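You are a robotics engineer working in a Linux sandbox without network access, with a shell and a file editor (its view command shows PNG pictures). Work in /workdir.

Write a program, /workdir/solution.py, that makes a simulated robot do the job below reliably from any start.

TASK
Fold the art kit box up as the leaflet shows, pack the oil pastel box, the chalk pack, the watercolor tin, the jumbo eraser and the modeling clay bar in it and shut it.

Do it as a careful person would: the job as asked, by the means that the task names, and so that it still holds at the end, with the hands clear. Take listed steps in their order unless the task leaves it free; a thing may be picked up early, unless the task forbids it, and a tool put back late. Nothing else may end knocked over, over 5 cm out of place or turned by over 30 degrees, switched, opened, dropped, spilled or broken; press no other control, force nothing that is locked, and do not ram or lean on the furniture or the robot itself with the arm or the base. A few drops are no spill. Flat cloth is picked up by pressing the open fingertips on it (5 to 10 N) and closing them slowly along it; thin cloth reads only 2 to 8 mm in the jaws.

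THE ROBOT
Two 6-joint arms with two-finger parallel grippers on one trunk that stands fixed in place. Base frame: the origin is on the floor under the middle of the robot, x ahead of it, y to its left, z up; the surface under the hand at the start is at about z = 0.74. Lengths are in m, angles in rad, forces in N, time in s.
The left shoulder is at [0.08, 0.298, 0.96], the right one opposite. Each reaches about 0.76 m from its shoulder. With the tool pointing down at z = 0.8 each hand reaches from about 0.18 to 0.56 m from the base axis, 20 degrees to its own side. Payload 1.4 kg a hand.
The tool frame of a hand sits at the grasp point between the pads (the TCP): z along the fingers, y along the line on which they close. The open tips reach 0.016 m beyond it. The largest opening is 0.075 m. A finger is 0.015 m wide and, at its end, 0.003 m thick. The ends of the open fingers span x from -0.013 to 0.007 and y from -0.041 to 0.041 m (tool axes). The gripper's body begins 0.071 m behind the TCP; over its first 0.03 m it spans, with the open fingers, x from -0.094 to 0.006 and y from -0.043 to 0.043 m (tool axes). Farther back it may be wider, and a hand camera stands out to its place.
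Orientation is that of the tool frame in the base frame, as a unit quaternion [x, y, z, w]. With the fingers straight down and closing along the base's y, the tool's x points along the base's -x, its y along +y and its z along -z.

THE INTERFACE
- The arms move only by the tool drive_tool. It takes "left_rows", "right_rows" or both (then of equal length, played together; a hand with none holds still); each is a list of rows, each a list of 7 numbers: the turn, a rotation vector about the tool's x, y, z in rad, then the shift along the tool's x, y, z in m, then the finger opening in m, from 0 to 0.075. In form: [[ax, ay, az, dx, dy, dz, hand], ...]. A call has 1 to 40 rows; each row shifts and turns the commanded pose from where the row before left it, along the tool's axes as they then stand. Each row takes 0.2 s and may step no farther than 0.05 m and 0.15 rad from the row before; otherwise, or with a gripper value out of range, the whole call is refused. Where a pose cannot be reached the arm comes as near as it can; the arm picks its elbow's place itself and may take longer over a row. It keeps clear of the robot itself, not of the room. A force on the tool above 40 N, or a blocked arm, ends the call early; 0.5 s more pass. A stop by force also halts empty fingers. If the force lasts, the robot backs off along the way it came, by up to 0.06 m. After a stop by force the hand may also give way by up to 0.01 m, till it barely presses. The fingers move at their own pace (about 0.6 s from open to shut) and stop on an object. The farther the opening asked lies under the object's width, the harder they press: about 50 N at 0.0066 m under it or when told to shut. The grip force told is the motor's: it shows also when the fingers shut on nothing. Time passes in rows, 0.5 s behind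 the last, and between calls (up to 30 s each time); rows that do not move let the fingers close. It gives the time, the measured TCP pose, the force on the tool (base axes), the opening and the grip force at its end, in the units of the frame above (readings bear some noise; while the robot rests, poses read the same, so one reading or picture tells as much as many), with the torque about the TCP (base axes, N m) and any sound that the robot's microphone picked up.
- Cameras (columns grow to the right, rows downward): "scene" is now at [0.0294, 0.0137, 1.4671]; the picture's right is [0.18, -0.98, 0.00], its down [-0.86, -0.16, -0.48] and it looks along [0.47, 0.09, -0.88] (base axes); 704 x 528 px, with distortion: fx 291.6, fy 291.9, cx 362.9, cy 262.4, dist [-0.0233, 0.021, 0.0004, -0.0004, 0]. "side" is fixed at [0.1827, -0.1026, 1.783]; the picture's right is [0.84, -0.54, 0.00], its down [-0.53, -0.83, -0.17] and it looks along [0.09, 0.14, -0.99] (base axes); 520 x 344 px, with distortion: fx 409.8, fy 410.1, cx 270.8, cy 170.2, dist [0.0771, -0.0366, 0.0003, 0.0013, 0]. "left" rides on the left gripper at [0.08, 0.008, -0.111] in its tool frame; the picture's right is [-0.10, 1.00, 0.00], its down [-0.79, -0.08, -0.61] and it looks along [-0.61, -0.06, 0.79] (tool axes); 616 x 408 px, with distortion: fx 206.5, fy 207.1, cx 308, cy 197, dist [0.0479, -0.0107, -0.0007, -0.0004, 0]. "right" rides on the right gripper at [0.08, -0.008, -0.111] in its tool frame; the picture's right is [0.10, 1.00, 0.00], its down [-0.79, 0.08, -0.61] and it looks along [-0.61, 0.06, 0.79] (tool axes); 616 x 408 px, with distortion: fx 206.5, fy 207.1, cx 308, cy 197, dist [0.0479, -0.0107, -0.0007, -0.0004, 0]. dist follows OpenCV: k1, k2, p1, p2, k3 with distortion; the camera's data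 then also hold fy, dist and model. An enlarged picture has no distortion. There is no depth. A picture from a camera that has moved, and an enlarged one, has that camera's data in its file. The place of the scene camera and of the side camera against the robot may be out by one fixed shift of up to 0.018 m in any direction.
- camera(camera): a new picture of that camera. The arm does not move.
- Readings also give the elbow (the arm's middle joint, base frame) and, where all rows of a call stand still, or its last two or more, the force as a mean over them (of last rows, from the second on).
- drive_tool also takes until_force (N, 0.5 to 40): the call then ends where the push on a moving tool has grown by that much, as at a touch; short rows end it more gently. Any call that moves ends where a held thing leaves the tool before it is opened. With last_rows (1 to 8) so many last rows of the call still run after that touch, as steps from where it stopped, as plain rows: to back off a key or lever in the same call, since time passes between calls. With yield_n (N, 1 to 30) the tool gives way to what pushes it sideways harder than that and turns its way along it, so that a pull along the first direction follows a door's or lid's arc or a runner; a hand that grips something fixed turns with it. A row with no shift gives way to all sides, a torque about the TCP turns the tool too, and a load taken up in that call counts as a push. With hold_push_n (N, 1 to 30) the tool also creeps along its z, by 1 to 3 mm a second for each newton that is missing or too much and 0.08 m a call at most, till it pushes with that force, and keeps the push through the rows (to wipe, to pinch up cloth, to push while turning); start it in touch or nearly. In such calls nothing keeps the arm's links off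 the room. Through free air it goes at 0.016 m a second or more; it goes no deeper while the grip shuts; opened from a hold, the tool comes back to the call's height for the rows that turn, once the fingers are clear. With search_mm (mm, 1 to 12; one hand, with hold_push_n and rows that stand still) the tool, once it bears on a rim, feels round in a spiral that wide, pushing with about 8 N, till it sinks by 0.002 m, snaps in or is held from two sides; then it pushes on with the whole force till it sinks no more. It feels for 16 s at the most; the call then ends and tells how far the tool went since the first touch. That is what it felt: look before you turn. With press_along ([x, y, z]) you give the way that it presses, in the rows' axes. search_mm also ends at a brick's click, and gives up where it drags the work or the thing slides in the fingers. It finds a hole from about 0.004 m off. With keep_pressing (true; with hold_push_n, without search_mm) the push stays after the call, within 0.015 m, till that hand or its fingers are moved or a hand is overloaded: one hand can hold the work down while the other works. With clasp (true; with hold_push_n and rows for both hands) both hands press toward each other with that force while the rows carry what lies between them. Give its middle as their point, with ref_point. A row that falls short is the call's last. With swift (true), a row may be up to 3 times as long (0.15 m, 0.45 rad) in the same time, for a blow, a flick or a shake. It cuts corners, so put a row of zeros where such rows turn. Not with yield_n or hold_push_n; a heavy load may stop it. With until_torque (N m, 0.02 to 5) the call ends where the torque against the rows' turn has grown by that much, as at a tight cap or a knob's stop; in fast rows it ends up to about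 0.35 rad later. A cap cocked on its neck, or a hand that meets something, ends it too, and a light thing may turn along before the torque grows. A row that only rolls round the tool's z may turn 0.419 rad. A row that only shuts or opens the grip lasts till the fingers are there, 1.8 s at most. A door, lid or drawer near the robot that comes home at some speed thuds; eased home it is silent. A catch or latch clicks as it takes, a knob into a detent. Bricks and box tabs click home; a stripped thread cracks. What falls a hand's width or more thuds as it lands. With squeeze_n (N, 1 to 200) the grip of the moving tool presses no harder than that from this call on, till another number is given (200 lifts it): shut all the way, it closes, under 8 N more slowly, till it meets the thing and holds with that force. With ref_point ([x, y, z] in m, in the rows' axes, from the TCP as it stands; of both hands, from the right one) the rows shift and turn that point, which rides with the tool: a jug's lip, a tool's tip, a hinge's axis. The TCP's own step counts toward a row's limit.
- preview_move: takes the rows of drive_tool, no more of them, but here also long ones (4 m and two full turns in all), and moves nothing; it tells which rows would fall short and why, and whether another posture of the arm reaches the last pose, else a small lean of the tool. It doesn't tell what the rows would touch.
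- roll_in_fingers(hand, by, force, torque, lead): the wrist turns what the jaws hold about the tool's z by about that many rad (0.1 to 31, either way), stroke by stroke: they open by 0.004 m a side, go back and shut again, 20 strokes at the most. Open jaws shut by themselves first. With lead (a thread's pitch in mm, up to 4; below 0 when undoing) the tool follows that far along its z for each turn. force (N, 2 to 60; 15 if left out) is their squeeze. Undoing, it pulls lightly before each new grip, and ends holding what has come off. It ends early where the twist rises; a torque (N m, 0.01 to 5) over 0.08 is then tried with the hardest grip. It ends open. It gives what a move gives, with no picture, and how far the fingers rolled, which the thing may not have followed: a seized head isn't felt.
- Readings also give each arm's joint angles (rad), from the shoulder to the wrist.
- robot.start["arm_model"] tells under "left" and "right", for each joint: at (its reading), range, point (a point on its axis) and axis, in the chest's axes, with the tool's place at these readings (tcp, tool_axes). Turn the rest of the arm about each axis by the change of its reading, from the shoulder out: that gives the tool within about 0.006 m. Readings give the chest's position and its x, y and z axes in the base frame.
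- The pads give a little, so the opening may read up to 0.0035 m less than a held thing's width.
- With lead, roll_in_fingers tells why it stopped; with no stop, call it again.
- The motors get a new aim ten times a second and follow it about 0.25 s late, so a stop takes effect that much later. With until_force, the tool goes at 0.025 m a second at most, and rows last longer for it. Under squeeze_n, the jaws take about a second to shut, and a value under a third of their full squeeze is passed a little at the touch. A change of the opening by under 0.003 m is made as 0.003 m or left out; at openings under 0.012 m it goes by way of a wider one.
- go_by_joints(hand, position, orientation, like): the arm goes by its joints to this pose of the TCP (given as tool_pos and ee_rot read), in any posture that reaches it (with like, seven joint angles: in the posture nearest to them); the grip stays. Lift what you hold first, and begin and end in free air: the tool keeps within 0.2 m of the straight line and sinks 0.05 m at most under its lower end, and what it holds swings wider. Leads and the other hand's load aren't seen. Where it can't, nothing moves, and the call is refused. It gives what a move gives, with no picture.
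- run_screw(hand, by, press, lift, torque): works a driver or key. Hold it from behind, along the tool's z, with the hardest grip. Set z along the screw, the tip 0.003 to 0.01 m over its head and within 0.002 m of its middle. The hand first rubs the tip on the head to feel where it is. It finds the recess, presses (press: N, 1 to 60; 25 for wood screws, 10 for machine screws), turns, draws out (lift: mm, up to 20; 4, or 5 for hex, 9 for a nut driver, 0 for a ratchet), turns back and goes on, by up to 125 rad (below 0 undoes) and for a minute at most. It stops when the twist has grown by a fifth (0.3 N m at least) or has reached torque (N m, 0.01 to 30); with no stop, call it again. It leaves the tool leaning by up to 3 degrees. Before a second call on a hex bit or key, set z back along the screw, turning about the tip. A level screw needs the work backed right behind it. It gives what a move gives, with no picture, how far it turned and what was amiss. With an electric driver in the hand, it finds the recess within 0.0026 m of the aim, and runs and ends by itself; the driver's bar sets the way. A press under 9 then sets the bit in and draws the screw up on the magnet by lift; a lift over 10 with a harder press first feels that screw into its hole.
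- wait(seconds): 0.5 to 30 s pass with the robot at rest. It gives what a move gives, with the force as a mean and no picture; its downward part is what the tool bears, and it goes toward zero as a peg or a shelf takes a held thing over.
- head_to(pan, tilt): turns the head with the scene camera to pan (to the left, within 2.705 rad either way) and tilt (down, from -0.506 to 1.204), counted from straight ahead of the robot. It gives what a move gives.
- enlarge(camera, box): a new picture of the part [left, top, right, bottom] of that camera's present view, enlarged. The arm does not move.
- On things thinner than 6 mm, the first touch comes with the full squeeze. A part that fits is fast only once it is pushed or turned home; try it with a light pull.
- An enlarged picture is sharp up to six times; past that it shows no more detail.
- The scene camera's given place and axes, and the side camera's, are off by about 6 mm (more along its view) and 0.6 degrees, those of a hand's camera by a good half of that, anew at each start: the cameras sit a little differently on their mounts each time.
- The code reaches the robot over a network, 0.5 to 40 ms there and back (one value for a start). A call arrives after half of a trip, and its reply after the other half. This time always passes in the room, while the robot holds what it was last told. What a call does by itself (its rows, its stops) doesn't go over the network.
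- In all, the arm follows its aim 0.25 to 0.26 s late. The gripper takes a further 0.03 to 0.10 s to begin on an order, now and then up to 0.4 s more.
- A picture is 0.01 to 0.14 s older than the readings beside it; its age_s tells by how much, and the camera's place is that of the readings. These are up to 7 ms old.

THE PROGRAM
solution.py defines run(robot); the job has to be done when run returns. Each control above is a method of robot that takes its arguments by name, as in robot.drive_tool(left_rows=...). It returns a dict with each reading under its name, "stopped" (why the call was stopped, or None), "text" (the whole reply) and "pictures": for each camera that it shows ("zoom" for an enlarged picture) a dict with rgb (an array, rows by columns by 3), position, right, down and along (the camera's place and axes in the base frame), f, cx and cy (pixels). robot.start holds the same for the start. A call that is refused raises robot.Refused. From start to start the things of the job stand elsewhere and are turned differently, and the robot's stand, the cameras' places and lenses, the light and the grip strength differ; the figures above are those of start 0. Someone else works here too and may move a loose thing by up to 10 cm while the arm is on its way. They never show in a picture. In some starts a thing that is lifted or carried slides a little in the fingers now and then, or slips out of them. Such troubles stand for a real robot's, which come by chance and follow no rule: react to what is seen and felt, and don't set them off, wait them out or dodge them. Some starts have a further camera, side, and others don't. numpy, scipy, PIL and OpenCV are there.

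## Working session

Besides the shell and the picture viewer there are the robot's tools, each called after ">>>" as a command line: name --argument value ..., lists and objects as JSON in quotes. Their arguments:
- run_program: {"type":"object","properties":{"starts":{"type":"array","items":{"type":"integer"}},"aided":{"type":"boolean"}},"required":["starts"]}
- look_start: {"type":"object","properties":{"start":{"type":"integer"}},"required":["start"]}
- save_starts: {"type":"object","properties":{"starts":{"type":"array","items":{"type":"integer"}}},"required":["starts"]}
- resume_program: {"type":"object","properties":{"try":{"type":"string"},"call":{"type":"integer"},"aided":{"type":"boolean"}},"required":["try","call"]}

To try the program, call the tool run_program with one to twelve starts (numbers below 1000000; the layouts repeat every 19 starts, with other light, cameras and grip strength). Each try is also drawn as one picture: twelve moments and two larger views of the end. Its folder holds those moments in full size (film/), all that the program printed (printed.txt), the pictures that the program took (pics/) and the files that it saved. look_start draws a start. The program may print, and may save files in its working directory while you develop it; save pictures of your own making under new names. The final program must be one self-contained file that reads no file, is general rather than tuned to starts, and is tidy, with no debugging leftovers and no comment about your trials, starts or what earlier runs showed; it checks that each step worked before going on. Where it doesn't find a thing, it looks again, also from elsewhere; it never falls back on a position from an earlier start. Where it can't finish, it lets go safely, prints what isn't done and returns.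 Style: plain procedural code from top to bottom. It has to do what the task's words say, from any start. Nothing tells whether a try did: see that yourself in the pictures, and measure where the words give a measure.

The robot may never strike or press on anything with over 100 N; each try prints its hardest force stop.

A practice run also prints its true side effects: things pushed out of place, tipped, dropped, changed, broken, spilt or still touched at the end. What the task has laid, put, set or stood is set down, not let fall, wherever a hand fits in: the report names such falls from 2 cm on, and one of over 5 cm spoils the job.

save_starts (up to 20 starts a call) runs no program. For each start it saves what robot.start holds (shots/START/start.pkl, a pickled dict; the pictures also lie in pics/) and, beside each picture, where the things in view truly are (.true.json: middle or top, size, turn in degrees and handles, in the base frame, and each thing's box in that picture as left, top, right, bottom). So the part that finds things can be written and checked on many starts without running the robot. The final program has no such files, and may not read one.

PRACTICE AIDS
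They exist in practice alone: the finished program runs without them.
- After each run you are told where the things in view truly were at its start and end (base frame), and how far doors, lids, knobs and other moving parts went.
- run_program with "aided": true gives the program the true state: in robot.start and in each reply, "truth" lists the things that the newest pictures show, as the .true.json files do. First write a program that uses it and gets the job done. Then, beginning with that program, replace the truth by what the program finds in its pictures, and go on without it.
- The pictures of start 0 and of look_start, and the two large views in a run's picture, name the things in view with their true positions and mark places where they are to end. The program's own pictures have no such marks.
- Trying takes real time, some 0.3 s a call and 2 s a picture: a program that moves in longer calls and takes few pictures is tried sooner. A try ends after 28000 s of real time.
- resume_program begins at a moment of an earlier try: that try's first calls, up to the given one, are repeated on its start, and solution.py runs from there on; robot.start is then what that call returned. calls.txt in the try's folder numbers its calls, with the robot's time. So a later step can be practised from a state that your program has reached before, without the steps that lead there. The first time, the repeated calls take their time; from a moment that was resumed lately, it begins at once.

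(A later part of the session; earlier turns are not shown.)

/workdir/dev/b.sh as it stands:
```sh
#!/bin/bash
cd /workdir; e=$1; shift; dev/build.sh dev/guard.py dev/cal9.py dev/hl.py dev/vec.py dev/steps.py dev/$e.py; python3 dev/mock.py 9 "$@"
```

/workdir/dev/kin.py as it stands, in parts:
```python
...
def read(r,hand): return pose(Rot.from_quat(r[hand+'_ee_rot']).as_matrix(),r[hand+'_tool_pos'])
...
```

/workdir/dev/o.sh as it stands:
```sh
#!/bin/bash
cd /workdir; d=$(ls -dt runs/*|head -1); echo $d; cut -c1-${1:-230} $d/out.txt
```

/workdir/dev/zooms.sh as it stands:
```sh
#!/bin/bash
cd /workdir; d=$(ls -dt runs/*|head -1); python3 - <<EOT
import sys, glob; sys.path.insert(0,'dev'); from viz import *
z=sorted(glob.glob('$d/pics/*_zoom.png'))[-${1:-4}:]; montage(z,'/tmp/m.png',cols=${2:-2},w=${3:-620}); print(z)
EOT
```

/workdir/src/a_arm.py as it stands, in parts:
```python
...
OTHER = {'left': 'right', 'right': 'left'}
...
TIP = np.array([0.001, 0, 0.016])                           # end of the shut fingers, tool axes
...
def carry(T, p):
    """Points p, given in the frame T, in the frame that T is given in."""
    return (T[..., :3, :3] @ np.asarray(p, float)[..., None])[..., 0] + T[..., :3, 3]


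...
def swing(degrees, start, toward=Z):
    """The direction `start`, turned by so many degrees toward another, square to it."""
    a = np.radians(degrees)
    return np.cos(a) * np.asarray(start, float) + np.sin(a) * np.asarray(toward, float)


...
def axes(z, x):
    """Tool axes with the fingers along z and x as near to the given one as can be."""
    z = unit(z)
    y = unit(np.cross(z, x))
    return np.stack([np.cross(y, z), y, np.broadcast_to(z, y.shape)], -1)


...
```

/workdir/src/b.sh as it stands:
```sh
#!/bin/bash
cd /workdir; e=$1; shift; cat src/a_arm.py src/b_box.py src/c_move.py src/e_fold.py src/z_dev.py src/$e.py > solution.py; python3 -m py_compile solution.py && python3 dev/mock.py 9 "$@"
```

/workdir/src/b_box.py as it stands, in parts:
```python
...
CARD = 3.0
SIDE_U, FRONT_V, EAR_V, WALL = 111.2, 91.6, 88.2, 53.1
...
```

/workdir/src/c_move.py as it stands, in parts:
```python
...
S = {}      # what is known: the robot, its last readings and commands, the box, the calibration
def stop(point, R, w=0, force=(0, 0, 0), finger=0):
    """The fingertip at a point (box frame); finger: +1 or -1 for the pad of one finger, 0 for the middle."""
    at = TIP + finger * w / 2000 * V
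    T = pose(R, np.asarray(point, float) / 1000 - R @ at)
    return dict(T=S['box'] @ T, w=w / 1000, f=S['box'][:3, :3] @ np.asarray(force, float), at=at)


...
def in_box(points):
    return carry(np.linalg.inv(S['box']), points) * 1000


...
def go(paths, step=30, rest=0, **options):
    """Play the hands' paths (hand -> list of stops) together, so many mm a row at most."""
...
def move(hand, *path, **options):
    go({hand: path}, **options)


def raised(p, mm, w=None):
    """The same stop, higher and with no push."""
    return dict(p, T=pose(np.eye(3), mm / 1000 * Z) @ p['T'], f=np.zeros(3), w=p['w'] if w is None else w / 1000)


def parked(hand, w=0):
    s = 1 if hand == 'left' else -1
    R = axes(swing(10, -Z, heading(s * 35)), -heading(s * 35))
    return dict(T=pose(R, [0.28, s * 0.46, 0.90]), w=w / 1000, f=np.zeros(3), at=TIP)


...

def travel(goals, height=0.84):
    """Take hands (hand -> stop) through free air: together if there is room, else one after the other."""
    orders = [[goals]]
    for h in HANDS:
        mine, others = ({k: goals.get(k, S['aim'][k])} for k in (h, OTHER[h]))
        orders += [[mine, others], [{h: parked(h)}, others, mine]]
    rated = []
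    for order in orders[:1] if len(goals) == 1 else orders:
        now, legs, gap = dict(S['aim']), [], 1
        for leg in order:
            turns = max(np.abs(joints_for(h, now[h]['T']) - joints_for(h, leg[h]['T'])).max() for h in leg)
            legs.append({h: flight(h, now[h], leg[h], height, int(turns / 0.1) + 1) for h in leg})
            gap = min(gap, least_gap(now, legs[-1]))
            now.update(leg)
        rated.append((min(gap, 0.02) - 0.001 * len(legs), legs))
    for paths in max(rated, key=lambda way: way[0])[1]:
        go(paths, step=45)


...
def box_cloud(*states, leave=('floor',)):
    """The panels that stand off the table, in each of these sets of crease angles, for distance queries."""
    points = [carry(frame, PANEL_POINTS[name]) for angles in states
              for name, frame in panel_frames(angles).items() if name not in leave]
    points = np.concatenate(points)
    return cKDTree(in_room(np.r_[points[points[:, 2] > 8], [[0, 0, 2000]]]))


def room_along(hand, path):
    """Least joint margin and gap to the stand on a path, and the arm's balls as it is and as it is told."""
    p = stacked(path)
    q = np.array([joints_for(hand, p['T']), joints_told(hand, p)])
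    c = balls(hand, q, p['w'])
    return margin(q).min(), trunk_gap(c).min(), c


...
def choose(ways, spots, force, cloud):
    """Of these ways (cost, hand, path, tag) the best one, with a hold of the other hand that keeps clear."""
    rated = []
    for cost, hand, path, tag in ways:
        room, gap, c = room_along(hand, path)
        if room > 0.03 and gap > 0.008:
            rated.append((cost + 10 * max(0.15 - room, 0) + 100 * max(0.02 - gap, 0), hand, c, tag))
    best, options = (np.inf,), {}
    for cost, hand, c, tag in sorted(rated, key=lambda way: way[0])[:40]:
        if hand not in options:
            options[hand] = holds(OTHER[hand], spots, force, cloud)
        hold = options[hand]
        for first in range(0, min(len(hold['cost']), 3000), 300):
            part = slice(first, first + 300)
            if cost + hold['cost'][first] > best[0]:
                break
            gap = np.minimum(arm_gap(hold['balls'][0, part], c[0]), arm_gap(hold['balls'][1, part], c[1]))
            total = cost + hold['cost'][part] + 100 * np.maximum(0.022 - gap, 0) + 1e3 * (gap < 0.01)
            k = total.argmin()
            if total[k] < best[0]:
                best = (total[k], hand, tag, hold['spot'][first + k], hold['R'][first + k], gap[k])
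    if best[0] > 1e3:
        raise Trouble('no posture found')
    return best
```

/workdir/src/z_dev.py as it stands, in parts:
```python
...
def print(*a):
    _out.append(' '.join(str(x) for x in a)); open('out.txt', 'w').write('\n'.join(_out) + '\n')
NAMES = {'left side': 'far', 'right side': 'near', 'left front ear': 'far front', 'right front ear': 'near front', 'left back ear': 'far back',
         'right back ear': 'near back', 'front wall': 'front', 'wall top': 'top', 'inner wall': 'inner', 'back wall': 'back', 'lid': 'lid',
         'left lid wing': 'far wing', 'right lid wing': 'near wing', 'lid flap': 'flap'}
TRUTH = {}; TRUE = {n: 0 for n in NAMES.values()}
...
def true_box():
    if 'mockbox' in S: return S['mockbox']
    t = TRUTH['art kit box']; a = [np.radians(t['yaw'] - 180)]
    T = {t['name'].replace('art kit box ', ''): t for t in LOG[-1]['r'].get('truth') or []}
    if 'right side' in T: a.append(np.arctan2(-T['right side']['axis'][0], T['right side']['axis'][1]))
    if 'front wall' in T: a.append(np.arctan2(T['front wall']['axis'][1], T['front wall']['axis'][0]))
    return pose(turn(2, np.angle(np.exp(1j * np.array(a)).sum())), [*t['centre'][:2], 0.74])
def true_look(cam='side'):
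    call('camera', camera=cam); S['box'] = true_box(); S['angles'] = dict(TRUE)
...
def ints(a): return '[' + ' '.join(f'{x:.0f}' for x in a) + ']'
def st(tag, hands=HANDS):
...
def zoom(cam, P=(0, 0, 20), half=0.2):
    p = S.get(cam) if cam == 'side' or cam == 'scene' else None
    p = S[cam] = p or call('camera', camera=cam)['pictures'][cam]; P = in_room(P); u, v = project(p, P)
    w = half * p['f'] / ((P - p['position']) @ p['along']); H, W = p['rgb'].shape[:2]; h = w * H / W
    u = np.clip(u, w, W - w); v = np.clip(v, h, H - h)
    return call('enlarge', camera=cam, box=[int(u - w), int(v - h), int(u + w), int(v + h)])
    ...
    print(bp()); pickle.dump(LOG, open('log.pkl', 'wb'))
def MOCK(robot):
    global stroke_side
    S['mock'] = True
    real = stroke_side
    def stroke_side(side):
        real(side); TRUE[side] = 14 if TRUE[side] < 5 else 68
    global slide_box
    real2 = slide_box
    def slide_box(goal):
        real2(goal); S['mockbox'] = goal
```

```bash
cd /workdir; tail -1 runs/048_start9/calls.txt; cat > src/e_fold.py <<'EOF'

# ---------------------------------------------------------------- folding

def pad(point, out, along, lean, slant, yaw=0, w=75, force=(0, 0, 0)):
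    """The pad of the finger on the side `out` at a point. The tool's x lies about along `along`;
    the wrist leans by `lean` toward `out` and by `slant` toward `along`."""
    out, along = swing(yaw, out, along), swing(yaw, along, -out)
    down = swing(slant, -Z, -along)
    R = axes(swing(lean, down, -out), swing(slant, along, -Z))
    return stop(point, R, w, force, np.sign(R[:, 1] @ out))


def press_on(hand, spot, R, force):
    """Set the shut fingers gently on a spot and lean on it."""
    spot = spot + S['floor'][hand] * Z
    move(hand, *[stop(spot + z * Z, R) for z in (9, 6.5, 4, 1.5, -1)], stop(spot, R, force=force))
    return lambda f: stop(spot, R, force=f)


def stroke(ways, spots, force, step=30):
    """Of these ways (cost, hand, stops) take the best, while the other hand holds the box on one of the spots."""
    cost, hand, stops, spot, R, gap = choose(ways, spots, force, box_cloud(S['angles']))
    print('plan', round(cost, 2), hand, ints(in_box(carry(stops['near'][0]['T'], TIP))), (S['box'][:3, :3].T @ stops['near'][0]['T'][:3, [0, 2]]).T.round(2).tolist(), spot, R[:, [0, 2]].T.round(2).tolist(), round(gap, 3))
    holder = OTHER[hand]
    travel({hand: stops['near'][0], holder: stop(spot + 12 * Z, R)})
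    hold = press_on(holder, spot, R, force * Z)
    if 'land' in stops:
        move(hand, *stops['land'], step=3)
    go({hand: stops['push'], holder: [hold(force * Z), hold(force)]}, step); st('push')
    for part in np.array_split(stops['fold'], S.get('parts', 1)):
        move(hand, *part, step=step); st('fold')
    go({hand: stops['leave'], holder: [hold(force * [0.5, 0.5, 1]), hold(force * Z)]})
    move(holder, hold(0 * Z), raised(hold(0 * Z), 10)); st('off')


def lift_ways(out, hinge, length, places, radial, tangential, top):
    """Ways to catch the edge of a flat panel with the tip of a pad and bend it up by `top` degrees."""
    def stops(hand, along, place, slant):
        def at(angle, force=(0, 0, 0), off=0, up=0):
            point = (hinge + off) * out + place * np.cross(Z, out) + length * swing(angle, out)
            return pad(point + (up + S['floor'][hand]) * Z, out, along, 6, slant, 12 * np.sign(slant), 75, force)

        def pushing(angle, share=1):
            return at(angle, share * (min(0.2 + angle / 18, 1) * tangential * swing(angle + 90, out)
                                      - radial * swing(angle, out)))

        return dict(near=[at(0, off=9, up=12)], land=[at(0, off=9, up=-1.5)],
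                    push=[at(0, -2 * Z, off=3, up=-1), at(0, -2 * Z - radial * out, up=-1)],
                    fold=[pushing(a) for a in np.linspace(0, top, 8)[1:]],
                    leave=[pushing(0.7 * top, 0.4), at(top / 2), at(top / 2, off=10)])

    return [(abs(slant - 4) / 25 + abs(place) / 100, hand, stops(hand, s * np.cross(Z, out), place, slant))
            for hand in HANDS for s in (1, -1) for place in places for slant in (8, 15, -8)]


def side_stops(hand, out, along, v, slant, now):
    """A pad catches the edge of a side wall, which stands at `now` degrees, and folds it well past upright."""
    edge = 52.6
    height = edge * np.sin(np.radians(now))
    depth = min(height, 18)

    def at(angle, force=(0, 0, 0), off=0, up=0, w=75):
        radius = edge - depth * (angle > 90)
        point = (SIDE_U + off) * out + v * V + radius * swing(angle, out) - depth * (angle <= 90) * Z
        return pad(point + (up + S['floor'][hand]) * Z, out, along, 6, slant, 12 * np.sign(slant), w, force)

    def pushing(angle, radial, tangential, w=75):
        return at(angle, tangential * swing(angle + 90, out) - radial * swing(angle, out), w=w)

    down = 2 * Z * (height <= depth)
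    return dict(near=[at(now, off=9, up=12)], land=[at(now, off=9, up=-1.5)],
                push=[at(now, -down, off=3, up=-1), at(now, -down / 2 - 5 * out, up=-1)],
                fold=[pushing(a, np.clip(5 / np.tan(np.radians(a)), 1.5, 8), min(1 + (a - now) / 4, 5.3),
                              np.interp(a, [75, 120], [75, 30])) for a in np.r_[now + 8:124:12, 135]],
                leave=[pushing(105, 0, 2, 35), at(70, w=45), at(65, off=15, up=5, w=45)])


def floor_spots(out, depths, widths=(-30, 0, 30)):
    """Spots on the box's floor, so far toward `out`; the farther, the better."""
    return [(*(d * out + w * np.cross(Z, out) + CARD * Z), (max(depths) - d) / 200 + abs(w) / 100)
            for d in depths for w in widths]


def fold_side(side):
    out, now = U if side == 'far' else -U, S['angles'][side]
    if now < 5:
        stroke(lift_ways(out, SIDE_U, 52.6, (-35, 0, 35), 9.5, 5.5, 42), floor_spots(out, (-20, 5, 30)), 5.5 * out - 18 * Z)
    else:
        stroke([(abs(slant - 4) / 25 + abs(v) / 100, hand, side_stops(hand, out, along, v, slant, now))
                for hand in HANDS for along in (V, -V) for v in (-35, 0, 35) for slant in (8, 16, 24, -8, -16)],
               floor_spots(out, (-70, -45, -20)), 3 * out - 14 * Z)


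def ear_stops(out, end, along, lean, slant, roll):
    """The inner finger sweeps the ear round its crease, then both pinch it against its wall."""
    R = axes(swing(lean, swing(slant, -Z, -along), -out), swing(roll, swing(slant, along, -Z), out))
    slope = np.tan(np.radians(lean))
    middle, outside = 109 + 30 * slope, 154 + 24 * max(-slope, 0)
    lead = 5 + 20 * np.tan(np.radians(45 - slant)) if along @ end > 0 else 6

    def at(u, v, z, w, push=0, angle=0):
        return stop(u * out + (v + lead) * end + z * Z, R, w, push * swing(angle, -out, -end))

    return dict(near=[at(outside, 126, 65, 6)], push=[at(outside, 126, 26, 6), at(142, 126, 26, 12)],
                fold=[at(126, 126, 30, 28, 1.8), at(116, 121, 32, 50, 1.8, 25), at(113, 108, 33, 66, 1.6, 50),
                      at(113, 92, 33, 72, 1.5, 80), at(112, 75, 32, 68, 1.5, 90), at(middle, 58, 31, 55, 1.2, 90),
                      at(middle, 48, 30, 35, 0.6, 90)] + [at(middle, 48, 30, 17)] * 3,
                leave=[at(middle, 58, 30, 55), at(111, 80, 32, 70), at(112, 102, 34, 72), at(112, 106, 78, 72)])


def fold_ear(side, which):
    out, end = U if side == 'far' else -U, V if which == 'front' else -V
    stroke([(abs(lean - 5) / 20 + abs(roll) / 25 + abs(tilt - (25 if s > 0 else 5)) / 20, hand,
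             ear_stops(out, end, s * end, lean, s * tilt, roll))
            for hand in HANDS for s in (1, -1) for lean in (0, -10, 10, -20, 20) for tilt in (25, 15, 35, 5, -5)
            for roll in (0, -15, 15)],
           [(*(u * out + v * end + CARD * Z), np.hypot(u, v) / 150) for u in (-50, 0) for v in (-50, -10)], -12 * Z, 15)


def front_stops(hand, along, u, slant):
    """One finger goes under the inner wall and takes it up, over and down; the other backs the front wall."""
    def at(front, top, inner, lean, w, force=(0, 0), off=0):
        angle = front + top + inner
        crease = u * U + FRONT_V * V + CARD / 2 * Z + WALL * swing(front, V) + 6.4 * swing(front + top, V)
        point = crease + 50 * swing(angle, V) - 14 * swing(max(angle, 101 - lean), V) + off * V
        point += (4.5 if angle < 130 else 1.5) * swing(max(angle, 90 - lean) - 90, V)
        point[2] = max(point[2], 3)
        return pad(point + S['floor'][hand] * Z, -V, along, -lean, slant, 0, w, [0, *force])

    now = [S['angles'][name] for name in ('front', 'top', 'inner')]
    rising = [at(a, now[1] + a / 8, now[2] + a / 8, 28, np.interp(a, [40, 90], [0, 45]),
                 (3 * swing(1.2 * a + 90, V) - np.clip(3 - a / 15, 0, 3) * V)[1:]) for a in np.r_[now[0] + 8:84:12, 90]]
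    over = [at(97, 25, 20, 26, 52, (-4.3, -5)), at(98, 45, 30, 22, 55, (-2, -7.5)), at(96, 65, 45, 14, 50, (-2, -7)),
            at(93, 80, 60, 6, 36, (-3, -4.5)), at(90, 88, 75, 0, 21, (-3, -1))]
    R = pad(0 * Z, -V, along, 0, slant)['T'][:3, :3]
    pinch = [stop([u, 88.4, z], S['box'][:3, :3].T @ R, w, f) for z, w, f in
             [(21, 3, -2 * Z)] * 4 + [(21, 30, 0 * Z), (21, 30, 0 * Z), (70, 30, 0 * Z)]]
    return dict(near=[raised(at(*now, 28, 0, off=20), 12)], land=[at(*now, 28, 0, off=20)],
                push=[at(*now, 28, 0, off=8), at(*now, 28, 0, (-2, 0))], fold=rising + over + pinch[:4], leave=pinch[4:])


def fold_front():
    if S['angles']['front'] < 4:
        stroke(lift_ways(V, FRONT_V, 109.7, (-25, 0, 25), 6, 3, 36), floor_spots(V, (-20, 5, 30)), 3 * V - 18 * Z)
    else:
        stroke([(abs(slant) / 20 + abs(u) / 60, hand, front_stops(hand, along, u, slant))
                for hand in HANDS for along in (U, -U) for u in (-25, 0, 25) for slant in (0, 10, -10, 20, -20)],
               floor_spots(V, (-60, -40, -20)), 2 * V - 18 * Z, 15)
EOF
python3 - <<'EOF'
s=open('/workdir/src/c_move.py').read()
s=s.replace('''    """Of these ways (cost, hand, path, tag) the best one, with a hold of the other hand that keeps clear."""
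    rated = []
    for cost, hand, path, tag in ways:
        room, gap, c = room_along(hand, path)''','''    """Of these ways (cost, hand, stops) the best one, with a hold of the other hand that keeps clear."""
    rated = []
    for cost, hand, tag in ways:
        room, gap, c = room_along(hand, tag['near'] + tag['push'][-1:] + tag['fold'][::-2] + tag['leave'][-1:])''')
open('/workdir/src/c_move.py','w').write(s)
s=open('/workdir/src/z_dev.py').read()
s=s[:s.index('def MOCK')]+'''def MOCK(robot):
    S['mock'] = True
def assume(**k):
    if S.get('mock'): TRUE.update({n.replace('_', ' '): a for n, a in k.items()})
    S['angles'] = dict(TRUE); S['box'] = true_box()
def known(**k):
    for n, a in k.items():
        n = n.replace('_', ' ')
        if S.get('mock') or n not in {NAMES.get(t) for t in TRUTH}: TRUE[n] = a
    S['angles'] = dict(TRUE)
'''
open('/workdir/src/z_dev.py','w').write(s)
EOF
cat > src/x2.py <<'EOF'
def main():
    known(far=70, near=69, far_front=83, near_front=83, far_back=84, near_back=90)
    fold_front(); assume(front=8)
    S['parts'] = 5
    if S['angles']['front'] > 4: fold_front()
    travel({h: parked(h) for h in HANDS}); true_look(); zoom('side'); zoom('scene')
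EOF
src/b.sh x2 runs/048_start9 35
```

```text
146 223.2 s enlarge
plan 0.59 left [7 174 16] [[-0.97, -0.21, -0.14], [0.16, -0.07, -0.98]] [ 0. 30.  3.] [[-0.94, 0.33, 0.11], [-0.07, 0.12, -0.99]] 0.023
plan 0.94 left [-25 220 15] [[-1.0, 0.0, 0.0], [0.0, -0.47, -0.88]] [  0. -40.   3.] [[-0.94, 0.35, -0.02], [0.07, 0.12, -0.99]] 0.024
mock ok 27 calls 38 s
```

>>> resume_program --try "runs/048_start9" --call 144 --aided true

```text
start 9: the program ran to its end; ended at 266 s after 46 calls; force stops 0; side effects: none; picture: runs/049_start9/film.png
truly, at the start (base frame, m): art kit box middle [0.394, -0.123, 0.741], turned 172.0 degrees; oil pastel box middle [0.494, 0.243, 0.754], turned -76.0 degrees; art kit box inside top [0.394, -0.125, 0.743], turned 172.0 degrees; chalk pack middle [0.416, 0.239, 0.755], turned -80.0 degrees; watercolor tin middle [0.347, 0.213, 0.753], turned -76.0 degrees; jumbo eraser middle [0.281, 0.212, 0.754], turned -80.0 degrees; modeling clay bar middle [0.227, 0.188, 0.755], turned -76.0 degrees; art kit box right side middle [0.257, -0.105, 0.741], turned to 0.0 degrees (shut 90.0, open 0.0); art kit box right front ear middle [0.273, 0.012, 0.741], turned to -0.0 degrees (shut 90.0, open 0.0); art kit box front wall middle [0.41, -0.006, 0.741], turned to -0.0 degrees (shut 90.0, open 0.0); art kit box wall top middle [0.414, 0.024, 0.741], turned to -0.0 degrees (shut 90.0, open 0.0); supplies mat middle [0.366, 0.223, 0.742], turned -78.0 degrees; art kit box right back ear middle [0.242, -0.221, 0.741], turned to 0.0 degrees (shut 90.0, open 0.0); art kit box inner wall middle [0.418, 0.053, 0.741], turned to -0.0 degrees (shut 90.0, open 0.0); art kit box back wall middle [0.378, -0.24, 0.741], turned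 to -0.0 degrees (shut 90.0, open 0.0); art kit box left front ear middle [0.546, -0.025, 0.741], turned to -0.0 degrees (shut 90.0, open 0.0)
truly, at the end (base frame, m): art kit box middle [0.392, -0.144, 0.741], turned 172.0 degrees; oil pastel box middle [0.494, 0.243, 0.754], turned -76.0 degrees; art kit box inside top [0.392, -0.146, 0.743], turned 172.0 degrees; chalk pack middle [0.416, 0.239, 0.755], turned -80.0 degrees; watercolor tin middle [0.347, 0.213, 0.753], turned -76.0 degrees; jumbo eraser middle [0.281, 0.212, 0.754], turned -80.0 degrees; modeling clay bar middle [0.227, 0.188, 0.755], turned -76.0 degrees; art kit box lid flap middle [0.347, -0.481, 0.742], turned to 0.0 degrees (shut 90.0, open 0.0); art kit box right lid wing middle [0.234, -0.36, 0.742], turned to 0.0 degrees (shut 90.0, open 0.0); art kit box lid middle [0.361, -0.373, 0.741], turned to 0.0 degrees (shut 90.0, open 0.0); art kit box right back ear middle [0.277, -0.217, 0.78], turned to 90.3 degrees (shut 90.0, open 0.0); art kit box left lid wing middle [0.487, -0.394, 0.742], turned to 0.0 degrees (shut 90.0, open 0.0); art kit box back wall middle [0.376, -0.261, 0.741], turned to 0.0 degrees (shut 90.0, open 0.0); supplies mat middle [0.366, 0.223, 0.742], turned -78.0 degrees; art kit box left back ear middle [0.481, -0.248, 0.78], turned to 83.3 degrees (shut 90.0, open 0.0); art kit box right side middle [0.265, -0.127, 0.763], turned to 53.4 degrees (shut 90.0, open 0.0)
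truly, parts that move: art kit box right side turns from 90 (shut) to 0 (open) degrees: 0 at the start, 0 to 92 on the way, 53.4 at the end; art kit box right front ear turns from 90 (shut) to 0 (open) degrees: -0 at the start, -1 to 158.7 on the way, 100.2 at the end; art kit box front wall turns from 90 (shut) to 0 (open) degrees: -0 at the start, -0 to 114.7 on the way, 90.4 at the end; art kit box wall top turns from 90 (shut) to 0 (open) degrees: -0 at the start, -0.9 to 53.3 on the way, 30 at the end; art kit box right back ear turns from 90 (shut) to 0 (open) degrees: 0 at the start, -1 to 170.9 on the way, 90.3 at the end; art kit box inner wall turns from 90 (shut) to 0 (open) degrees: -0 at the start, -0.7 to 14.5 on the way, 1.9 at the end; art kit box back wall turns from 90 (shut) to 0 (open) degrees: -0 at the start, -0 to 0.2 on the way, 0 at the end; art kit box left front ear turns from 90 (shut) to 0 (open) degrees: -0 at the start, -1.3 to 157.3 on the way, 100.2 at the end
```

```bash
cd /workdir; dev/o.sh; dev/zooms.sh 2
```

```text
runs/049_start9
plan 0.59 left [7 174 16] [[-0.97, -0.21, -0.14], [0.16, -0.07, -0.98]] [ 0. 30.  3.] [[-0.94, 0.33, 0.11], [-0.07, 0.12, -0.99]] 0.023
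7 push |l [-3 201 -1] e[-3 -0 0] F[0 -6 -2] w75 |r [0 31 3] e[0 1 3] F[-0 3 -18] w0 |box [-0 -0 1] -8 0 far_front=82 near_front=84 far=71 near=69 far_back=84
8 fold |l [-3 180 63] e[-3 -0 -2] F[-0 -6 1] w75 |r [0 31 3] e[0 1 3] F[-0 3 -18] w0 |box [-0 -0 1] -8 0 inner=12 top=13 front=23
10 off |l [1 206 31] e[1 -0 -3] F[-0 0 0] w75 |r [-5 29 4] e[-5 -1 -5] F[1 -1 2] w0 |box [-0 -0 1] -8 0 inner=-0 top=-1 front=4 near_back=91
plan 0.94 left [-25 221 15] [[-1.0, 0.0, 0.0], [-0.0, -0.47, -0.88]] [  0. -40.   3.] [[-0.94, 0.35, -0.02], [0.07, 0.12, -0.99]] 0.024
14 push |l [-25 201 2] e[-0 1 -1] F[-0 -2 -1] w0 |r [1 -41 3] e[1 -1 3] F[-0 2 -18] w0 |box [0 0 1] -8 0 
15 fold |l [-22 161 81] e[3 5 7] F[-0 -5 -2] w8 |r [1 -41 3] e[1 -1 3] F[-1 2 -18] w0 |box [0 0 1] -8 0 inner=12 top=13 front=40
16 fold |l [-22 77 101] e[3 -5 5] F[-0 -2 -2] w45 |r [1 -41 3] e[1 -1 3] F[-1 2 -18] w0 |box [0 0 1] -8 0 inner=7 top=8 front=92 near_front=96
17 fold |l [-22 35 66] e[3 -12 24] F[0 -2 -13] w50 |r [1 -41 3] e[1 -1 3] F[-1 2 -18] w0 |box [0 0 1] -8 0 top=49 inner=14 front=103 near_front=141 far=70 far_front=141
18 fold |l [-19 61 53] e[6 -28 32] F[1 2 -11] w4 |r [1 -41 3] e[1 -1 3] F[-1 2 -18] w0 |box [0 0 1] -8 0 top=53 inner=4 front=115 near_front=150 near=53 far=53
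19 fold |l [-19 61 53] e[6 -28 32] F[1 2 -11] w4 |r [1 -41 3] e[1 -1 3] F[-1 2 -18] w0 |box [0 0 1] -8 0 
21 off |l [-23 97 70] e[2 9 0] F[-0 -1 -1] w30 |r [-1 -43 8] e[-1 -3 -2] F[0 1 -1] w0 |box [-1 -2 1] -8 0 inner=2 top=30 front=91 near_front=101 far_front=101
box 0.392 -0.144 -8 far=53 near=53 far_front=101 near_front=101 far_back=83 near_back=90 front=91 top=30 inner=2
['runs/049_start9/pics/222_zoom.png', 'runs/049_start9/pics/224_zoom.png']
```

View /tmp/m.png

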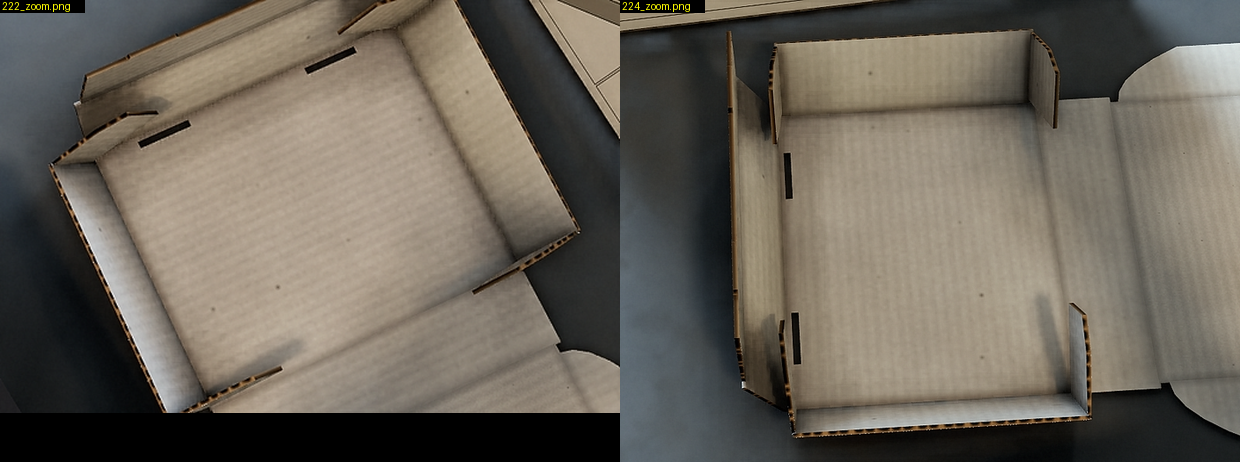

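```bash
cd /workdir; python3 - <<'EOF'
s=open('src/e_fold.py').read()
s=s[:s.index("def front_stops")]+'''def inner_wall(u, front, top, inner, radius):
    """A point on the inner wall, so far from its crease."""
    return (u * U + FRONT_V * V + CARD / 2 * Z + WALL * swing(front, V) + 6.4 * swing(front + top, V)
            + radius * swing(front + top + inner, V))


def crease_stops(hand, along, u, slant):
    """A pad on the edge of the inner wall buckles the crease at the top of the front wall, which stays low."""
    now = [S['angles'][name] for name in ('front', 'top', 'inner')]
    height = inner_wall(u, *now, 50.2)[2] - CARD / 2
    depth = min(height, 12)

    def at(front, top, inner, force=(0, 0), off=0, up=0):
        past = front + top + inner > 90
        point = inner_wall(u, front, top, inner, 50.2 - depth * past) - (depth + CARD / 2) * (not past) * Z
        return pad(point + off * V + (up + S['floor'][hand]) * Z, V, along, 4, slant, 12 * np.sign(slant), 75, [0, *force])

    down = -2 * (height <= depth)
    folds = [(14, 8, 7, (-5, 1.5)), (22, 13, 12, (-7, -0.5)), (25, 28, 13, (-7.5, -2.5)), (26, 45, 13, (-6.5, -2.5)),
             (27, 58, 13, (-6, -3)), (28, 70, 13, (-5.7, -3))]
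    return dict(near=[at(*now, off=9, up=12)], land=[at(*now, off=9, up=-1.5)],
                push=[at(*now, (0, down), 3, -1), at(*now, (-4, down / 2), 0, -1)],
                fold=[at(*fold) for fold in folds if sum(fold[:3]) > sum(now) + 5],
                leave=[at(20, 55, 8, (-2, 0)), at(10, 35, 2, off=8), at(10, 35, 2, off=12, up=25)])


def roll_stops(hand, along, u, slant):
    """One finger takes the inner wall up, over and down; the other backs the front wall; then both pinch."""
    def at(front, top, inner, lean, w, force=(0, 0), off=0):
        angle = front + top + inner
        point = inner_wall(u, front, top, inner, 50) - 14 * swing(max(angle, 101 - lean), V) + off * V
        point += (4.5 if angle < 130 else 1.5) * swing(max(angle, 90 - lean) - 90, V)
        return pad(point + S['floor'][hand] * Z, -V, along, -lean, slant, 0, w, [0, *force])

    now = [S['angles'][name] for name in ('front', 'top', 'inner')]
    folds = [(14, 45, 6, 25, 0, (-2.5, 0.5)), (27, 54, 9, 25, 0, (-4, -0.5)), (45, 57, 10, 25, 10, (-4, -2.5)),
             (62, 59, 11, 25, 30, (-3.5, -4)), (75, 63, 12, 25, 50, (-2.5, -5)), (78, 82, 13, 22, 60, (-1.5, -7)),
             (84, 95, 22, 16, 56, (-2, -7)), (90, 95, 45, 8, 41, (-3, -5)), (90, 92, 70, 0, 23, (-3, -2))]
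    R = S['box'][:3, :3].T @ pad(0 * Z, -V, along, 0, slant)['T'][:3, :3]
    pinch, free = stop([u, 88.4, 21], R, 3, -2 * Z), stop([u, 88.4, 21], R, 30)
    return dict(near=[raised(at(*now, 25, 0, off=15), 25)], push=[at(*now, 25, 0, off=15), at(*now, 25, 0)],
                fold=[at(*fold) for fold in folds if sum(fold[:3]) > sum(now) + 5] + [pinch] * 4,
                leave=[free, free, raised(free, 55)])


def fold_front():
    if S['angles']['front'] + S['angles']['top'] / 2 < 3:
        stroke(lift_ways(V, FRONT_V, 109.7, (-25, 0, 25), 6, 3, 42), floor_spots(V, (-20, 5, 30)), 3 * V - 18 * Z)
    elif S['angles']['top'] < 22:
        stroke([(abs(slant - 4) / 25 + abs(u) / 60, hand, crease_stops(hand, along, u, slant))
                for hand in HANDS for along in (U, -U) for u in (-25, 0, 25) for slant in (8, 16, -8, -16)],
               floor_spots(V, (-50, -25, 0)), 3.5 * V - 18 * Z, 15)
    else:
        stroke([(abs(slant) / 20 + abs(u) / 60, hand, roll_stops(hand, along, u, slant))
                for hand in HANDS for along in (U, -U) for u in (-25, 0, 25) for slant in (0, 10, -10, 20, -20)],
               floor_spots(V, (-60, -40, -20)), 2 * V - 18 * Z, 15)
'''
open('src/e_fold.py','w').write(s)
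EOF
cat > src/x2.py <<'EOF'
def main():
    known(far=70, near=69, far_front=83, near_front=83, far_back=84, near_back=90)
    fold_front(); assume(front=6)
    S['parts'] = 3
    fold_front(); assume(front=8, top=32, inner=1)
    S['parts'] = 7
    if S['angles']['top'] > 22: fold_front()
    travel({h: parked(h) for h in HANDS}, 0.88); true_look(); zoom('side'); zoom('scene')
EOF
src/b.sh x2 runs/048_start9 35
```

```text
plan 0.59 left [7 174 16] [[-0.97, -0.21, -0.14], [0.16, -0.07, -0.98]] [ 0. 30.  3.] [[-0.76, 0.64, 0.14], [-0.12, 0.07, -0.99]] 0.025
plan 0.57 left [7 173 15] [[-0.97, -0.21, -0.14], [0.15, -0.04, -0.99]] [0. 0. 3.] [[-1.0, 0.0, 0.0], [0.0, 0.28, -0.96]] 0.022
plan 0.94 left [-25 203 55] [[-1.0, 0.0, 0.0], [0.0, -0.42, -0.91]] [  0. -40.   3.] [[-0.94, 0.35, -0.02], [0.07, 0.12, -0.99]] 0.024
call 17 {'ARMS': np.float64(0.007)}
mock ok 37 calls 53 s
```

>>> resume_program --try "runs/048_start9" --call 144 --aided true

```text
start 9: the program ran to its end; ended at 280 s after 66 calls; force stops 0; side effects: none; picture: runs/050_start9/film.png
truly, at the start (base frame, m): art kit box middle [0.394, -0.123, 0.741], turned 172.0 degrees; oil pastel box middle [0.494, 0.243, 0.754], turned -76.0 degrees; art kit box inside top [0.394, -0.125, 0.743], turned 172.0 degrees; chalk pack middle [0.416, 0.239, 0.755], turned -80.0 degrees; watercolor tin middle [0.347, 0.213, 0.753], turned -76.0 degrees; jumbo eraser middle [0.281, 0.212, 0.754], turned -80.0 degrees; modeling clay bar middle [0.227, 0.188, 0.755], turned -76.0 degrees; art kit box right side middle [0.257, -0.105, 0.741], turned to 0.0 degrees (shut 90.0, open 0.0); art kit box right front ear middle [0.273, 0.012, 0.741], turned to -0.0 degrees (shut 90.0, open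 0.0); art kit box front wall middle [0.41, -0.006, 0.741], turned to -0.0 degrees (shut 90.0, open 0.0); art kit box wall top middle [0.414, 0.024, 0.741], turned to -0.0 degrees (shut 90.0, open 0.0); supplies mat middle [0.366, 0.223, 0.742], turned -78.0 degrees; art kit box right back ear middle [0.242, -0.221, 0.741], turned to 0.0 degrees (shut 90.0, open 0.0); art kit box inner wall middle [0.418, 0.053, 0.741], turned to -0.0 degrees (shut 90.0, open 0.0); art kit box back wall middle [0.378, -0.24, 0.741], turned to -0.0 degrees (shut 90.0, open 0.0); art kit box left front ear middle [0.546, -0.025, 0.741], turned to -0.0 degrees (shut 90.0, open 0.0)
truly, at the end (base frame, m): art kit box middle [0.392, -0.168, 0.742], turned 171.0 degrees; oil pastel box middle [0.494, 0.243, 0.754], turned -76.0 degrees; art kit box inside top [0.392, -0.169, 0.743], turned 171.0 degrees; chalk pack middle [0.416, 0.239, 0.755], turned -80.0 degrees; watercolor tin middle [0.347, 0.213, 0.753], turned -76.0 degrees; jumbo eraser middle [0.281, 0.212, 0.754], turned -80.0 degrees; modeling clay bar middle [0.227, 0.188, 0.755], turned -76.0 degrees; art kit box lid flap middle [0.341, -0.504, 0.742], turned to 0.0 degrees (shut 90.0, open 0.0); art kit box right lid wing middle [0.23, -0.381, 0.742], turned to 0.0 degrees (shut 90.0, open 0.0); art kit box lid middle [0.357, -0.396, 0.741], turned to 0.0 degrees (shut 90.0, open 0.0); art kit box right back ear middle [0.286, -0.241, 0.777], turned to 90.3 degrees (shut 90.0, open 0.0); art kit box back wall middle [0.374, -0.285, 0.742], turned to -0.0 degrees (shut 90.0, open 0.0); art kit box left lid wing middle [0.483, -0.419, 0.742], turned to 0.0 degrees (shut 90.0, open 0.0); supplies mat middle [0.366, 0.223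, 0.742], turned -78.0 degrees; art kit box left back ear middle [0.47, -0.272, 0.776], turned to 83.3 degrees (shut 90.0, open 0.0); art kit box right side middle [0.273, -0.149, 0.766], turned to 69.0 degrees (shut 90.0, open 0.0)
truly, parts that move: art kit box right side turns from 90 (shut) to 0 (open) degrees: 0 at the start, 0 to 69.1 on the way, 69 at the end; art kit box right front ear turns from 90 (shut) to 0 (open) degrees: -0 at the start, -0 to 83.9 on the way, 83.6 at the end; art kit box front wall turns from 90 (shut) to 0 (open) degrees: -0 at the start, -0 to 37.1 on the way, 18.8 at the end; art kit box wall top turns from 90 (shut) to 0 (open) degrees: -0 at the start, -0.4 to 92.2 on the way, 51.4 at the end; art kit box right back ear turns from 90 (shut) to 0 (open) degrees: 0 at the start, 0 to 90.7 on the way, 90.3 at the end; art kit box inner wall turns from 90 (shut) to 0 (open) degrees: -0 at the start, -0.4 to 14 on the way, 2 at the end; art kit box back wall turns from 90 (shut) to 0 (open) degrees: -0 at the start, -0 to 1.5 on the way, -0 at the end; art kit box left front ear turns from 90 (shut) to 0 (open) degrees: -0 at the start, -0 to 82.3 on the way, 82.2 at the end
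```

```bash
cd /workdir; dev/o.sh; dev/zooms.sh 2
```

```text
runs/050_start9
plan 0.59 left [7 174 16] [[-0.97, -0.21, -0.14], [0.16, -0.07, -0.98]] [ 0. 30.  3.] [[-0.76, 0.64, 0.14], [-0.12, 0.07, -0.99]] 0.025
7 push |l [-3 201 -1] e[-3 -1 0] F[0 -6 -2] w75 |r [-1 32 3] e[-1 2 3] F[-0 3 -17] w0 |box [-0 -0 1] -8 0 far_front=82 near_front=84 far=71 near=69 far_back=84
8 fold |l [-3 174 70] e[-3 1 -3] F[-0 -7 -1] w75 |r [-0 31 3] e[-0 1 3] F[-0 3 -17] w0 |box [-0 -0 1] -8 0 inner=12 top=14 front=28
10 off |l [-1 205 35] e[-1 1 -4] F[-0 -0 2] w75 |r [-4 29 6] e[-4 -1 -4] F[1 -0 1] w0 |box [-0 -0 1] -8 0 inner=-0 top=-0 front=7 near_back=91
plan 0.58 left [7 173 15] [[-0.97, -0.21, -0.14], [0.15, -0.04, -0.99]] [0. 0. 3.] [[-1.0, 0.0, 0.0], [0.0, 0.28, -0.96]] 0.023
14 push |l [-1 200 -0] e[-1 -0 0] F[-0 -4 0] w75 |r [0 1 3] e[0 1 3] F[-0 3 -18] w0 |box [0 0 1] -8 0 
15 fold |l [-1 183 50] e[-1 2 2] F[0 -7 -2] w75 |r [0 1 3] e[0 1 3] F[-0 3 -18] w0 |box [0 0 1] -8 0 inner=10 top=11 front=24
16 fold |l [-0 140 69] e[-0 -6 2] F[-0 -6 -2] w75 |r [0 1 3] e[0 1 3] F[-0 3 -18] w0 |box [0 0 1] -8 0 inner=14 top=51 front=27
17 fold |l [0 113 63] e[0 -11 -5] F[-0 -4 -1] w75 |r [0 1 3] e[0 1 3] F[-0 3 -18] w0 |box [0 0 1] -8 0 inner=11 front=28 top=87
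19 off |l [-0 194 60] e[-0 -0 -3] F[0 -0 -1] w75 |r [-3 -1 9] e[-3 -1 -1] F[0 0 -2] w0 |box [0 0 1] -8 0 inner=1 top=42 front=11
plan 0.94 left [-25 192 67] [[-1.0, 0.0, 0.0], [0.0, -0.42, -0.91]] [  0. -40.   3.] [[-0.94, 0.35, -0.02], [0.07, 0.12, -0.99]] 0.023
22 push |l [-26 178 41] e[-1 0 -1] F[0 0 0] w0 |r [2 -41 2] e[2 -1 3] F[-1 3 -19] w0 |box [0 0 1] -8 0 
23 fold |l [-26 136 66] e[-1 -8 -2] F[0 -2 1] w0 |r [1 -40 3] e[1 -0 3] F[-0 2 -19] w0 |box [0 0 1] -8 0 inner=4 top=66 front=26
24 fold |l [-26 94 70] e[-1 4 -12] F[-0 -3 -1] w29 |r [1 -40 3] e[1 -0 3] F[-0 2 -19] w0 |box [0 0 1] -8 0 inner=9 top=92 front=37
25 fold |l [-30 88 32] e[-5 27 -30] F[-0 -4 -1] w61 |r [1 -40 3] e[1 -0 3] F[-0 2 -19] w0 |box [0 0 1] -8 0 inner=3 top=62 front=8
26 fold |l [-34 101 11] e[-9 40 -16] F[-0 -8 -4] w42 |r [1 -40 3] e[1 -0 3] F[-0 2 -19] w0 |box [0 0 1] -8 0 front=15 top=70
27 fold |l [-34 130 30] e[-9 42 9] F[0 -6 -5] w6 |r [1 -41 3] e[1 -1 3] F[-0 3 -19] w0 |box [-1 -1 1] -8 0 top=68 inner=-0 front=34
28 fold |l [-34 131 29] e[-9 42 8] F[0 -6 -5] w6 |r [1 -41 3] e[1 -1 3] F[-0 3 -19] w0 |box [-1 -1 1] -8 0 
29 fold |l [-34 131 29] e[-9 42 8] F[0 -6 -5] w6 |r [1 -41 3] e[1 -1 3] F[-0 3 -19] w0 |box [-1 -1 1] -8 0 
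31 off |l [-28 106 67] e[-3 18 -9] F[0 -2 3] w30 |r [-1 -43 9] e[-1 -3 -0] F[-0 0 -1] w0 |box [0 -36 4] -8 2 inner=2 top=52 front=19 back=2
box 0.392 -0.168 -9 far=71 near=69 far_front=82 near_front=84 far_back=83 near_back=90 front=19 top=52 inner=2
['runs/050_start9/pics/244_zoom.png', 'runs/050_start9/pics/246_zoom.png']
```

View /tmp/m.png

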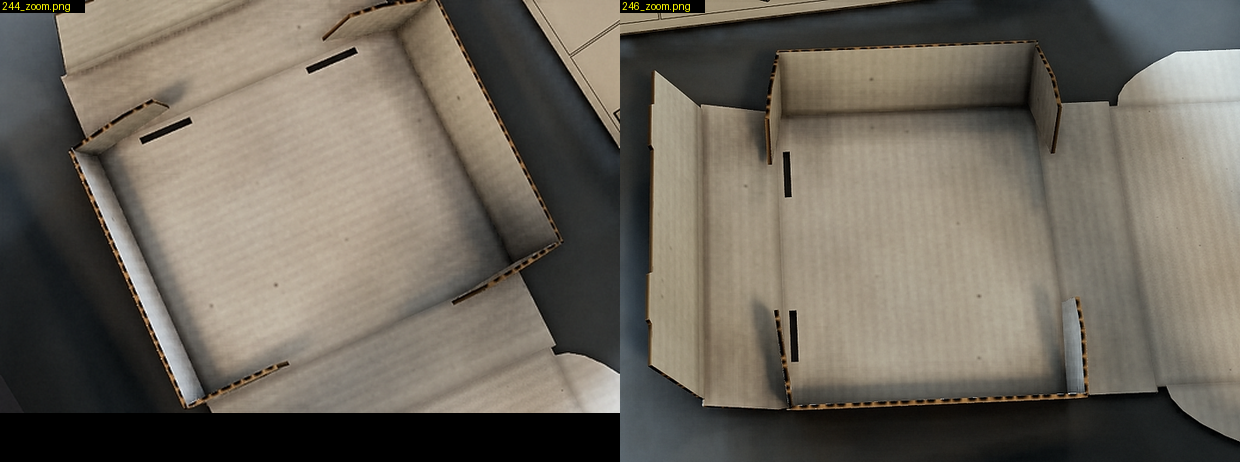

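```bash
cd /workdir; python3 - <<'EOF'
s=open('src/e_fold.py').read()
s=s.replace("""    folds = [(14, 8, 7, (-5, 1.5)), (22, 13, 12, (-7, -0.5)), (25, 28, 13, (-7.5, -2.5)), (26, 45, 13, (-6.5, -2.5)),
             (27, 58, 13, (-6, -3)), (28, 70, 13, (-5.7, -3))]""","""    folds = [(14, 8, 7, (-5, 1.5)), (22, 13, 12, (-7, -0.5)), (25, 28, 13, (-7, -2)), (26, 45, 13, (-5.5, -2)),
             (27, 62, 12, (-4.5, -1.5)), (28, 82, 11, (-4, -1.3))]""")
s=s.replace("def roll_stops(", '''def raise_stops(hand, along, u, slant):
    """A pad against the creased top of the front wall stands that wall up."""
    now = [S['angles'][name] for name in ('front', 'top', 'inner')]
    outside = max(inner_wall(u, *now, r)[1] for r in (0, 53)) + 10

    def at(v, z, force=(0, 0, 0)):
        return pad([u, v, z + S['floor'][hand]], V, along, 5, slant, 0, 75, force)

    def pushing(angle, share=1):
        _, v, z = inner_wall(u, angle, 0, 0, -6.4)
        radial = np.clip(3.5 / np.tan(np.radians(angle)), 0.5, 5)
        return at(v + 1.5, z - 15, share * ((5.5 - angle / 50) * swing(angle + 90, V) - radial * swing(angle, V)))

    first = max(now[0] + 8, 22)
    low = carry(np.linalg.inv(S['box']) @ pushing(first)['T'], pushing(first)['at'])[2] * 1000 - S['floor'][hand]
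    return dict(near=[at(outside, 45)], push=[at(outside, low), at(outside - 15, low, -V)],
                fold=[pushing(a) for a in np.linspace(first, 85, 7)],
                leave=[pushing(62, 0.4), pushing(45, 0), at(146, 40), at(150, 100)])


def roll_stops(''')
a=s.index("    folds = [(14, 45, 6"); b=s.index("    R = S['box'][:3, :3].T @ pad(0")
s=s[:a]+'''    folds = [(52, 48, 3, 25, 10, (-0.7, -0.2)), (66, 56, 5, 25, 30, (-1.2, -0.9)), (78, 66, 7, 25, 50, (-1.2, -2)),
             (84, 80, 10, 24, 58, (-0.5, -4)), (89, 92, 13, 20, 57, (-1, -6.5)), (90, 95, 28, 14, 50, (-2, -6)),
             (90, 95, 48, 7, 39, (-3, -4)), (90, 92, 70, 0, 23, (-3, -1.5))]
'''+s[b:]
s=s.replace("""    else:
        stroke([(abs(slant) / 20 + abs(u) / 60, hand, roll_stops(""","""    elif S['angles']['front'] < 30:
        stroke([(abs(slant) / 20 + abs(u) / 60, hand, raise_stops(hand, along, u, slant))
                for hand in HANDS for along in (U, -U) for u in (-25, 0, 25) for slant in (0, 10, -10, 20, -20)],
               floor_spots(V, (-60, -40, -20)), 3 * V - 18 * Z, 15)
    else:
        stroke([(abs(slant) / 20 + abs(u) / 60, hand, roll_stops(""")
s=s.replace("leave=[free, free, raised(free, 55)])","leave=[free, free, raised(free, 55), raised(free, 90)])")
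open('src/e_fold.py','w').write(s)
s=open('src/c_move.py').read()
s=s.replace("def travel(goals, height=0.84):","def travel(goals, height=0.86):")
open('src/c_move.py','w').write(s)
EOF
grep -v preview runs/050_start9/calls.txt | sed -n '/^14[4-9]/,$p' | head -26 | tr '\n' ';'
cat > src/x2.py <<'EOF'
def main():
    known(far=70, near=69, far_front=83, near_front=83, far_back=84, near_back=90, front=11, top=42, inner=1)
    S['parts'] = 2
    fold_front(); assume(front=40, top=42, inner=1)
    S['parts'] = 7
    if S['angles']['front'] > 30: fold_front()
    travel({h: parked(h) for h in HANDS}); true_look(); zoom('side'); zoom('scene')
EOF
src/b.sh x2 runs/050_start9 19
```

```text
144 223.2 s camera;145 223.9 s go_by_joints;146 224.6 s go_by_joints;147 224.6 s camera;149 229.0 s drive_tool;151 231.7 s drive_tool;153 233.2 s drive_tool;155 234.3 s drive_tool;157 236.3 s drive_tool;159 237.6 s drive_tool;161 239.5 s drive_tool;163 243.5 s drive_tool;165 246.2 s drive_tool;167 247.8 s drive_tool;169 248.9 s drive_tool;171 250.2 s drive_tool;173 251.6 s drive_tool;175 252.5 s drive_tool;177 254.0 s drive_tool;179 256.0 s drive_tool;181 259.4 s drive_tool;183 262.1 s drive_tool;185 263.3 s drive_tool;187 264.6 s drive_tool;189 265.9 s drive_tool;191 267.2 s drive_tool;plan 0.94 left [-25 151 48] [[-1.0, 0.0, 0.0], [0.0, -0.09, -1.0]] [  0. -60.   3.] [[-1.0, 0.0, 0.0], [0.0, 0.14, -0.99]] 0.027
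plan 1.03 left [0 157 102] [[-0.98, -0.0, -0.17], [0.16, -0.42, -0.89]] [  0. -40.   3.] [[-0.5, 0.87, 0.0], [-0.0, -0.0, -1.0]] 0.023
mock ok 29 calls 40 s
```

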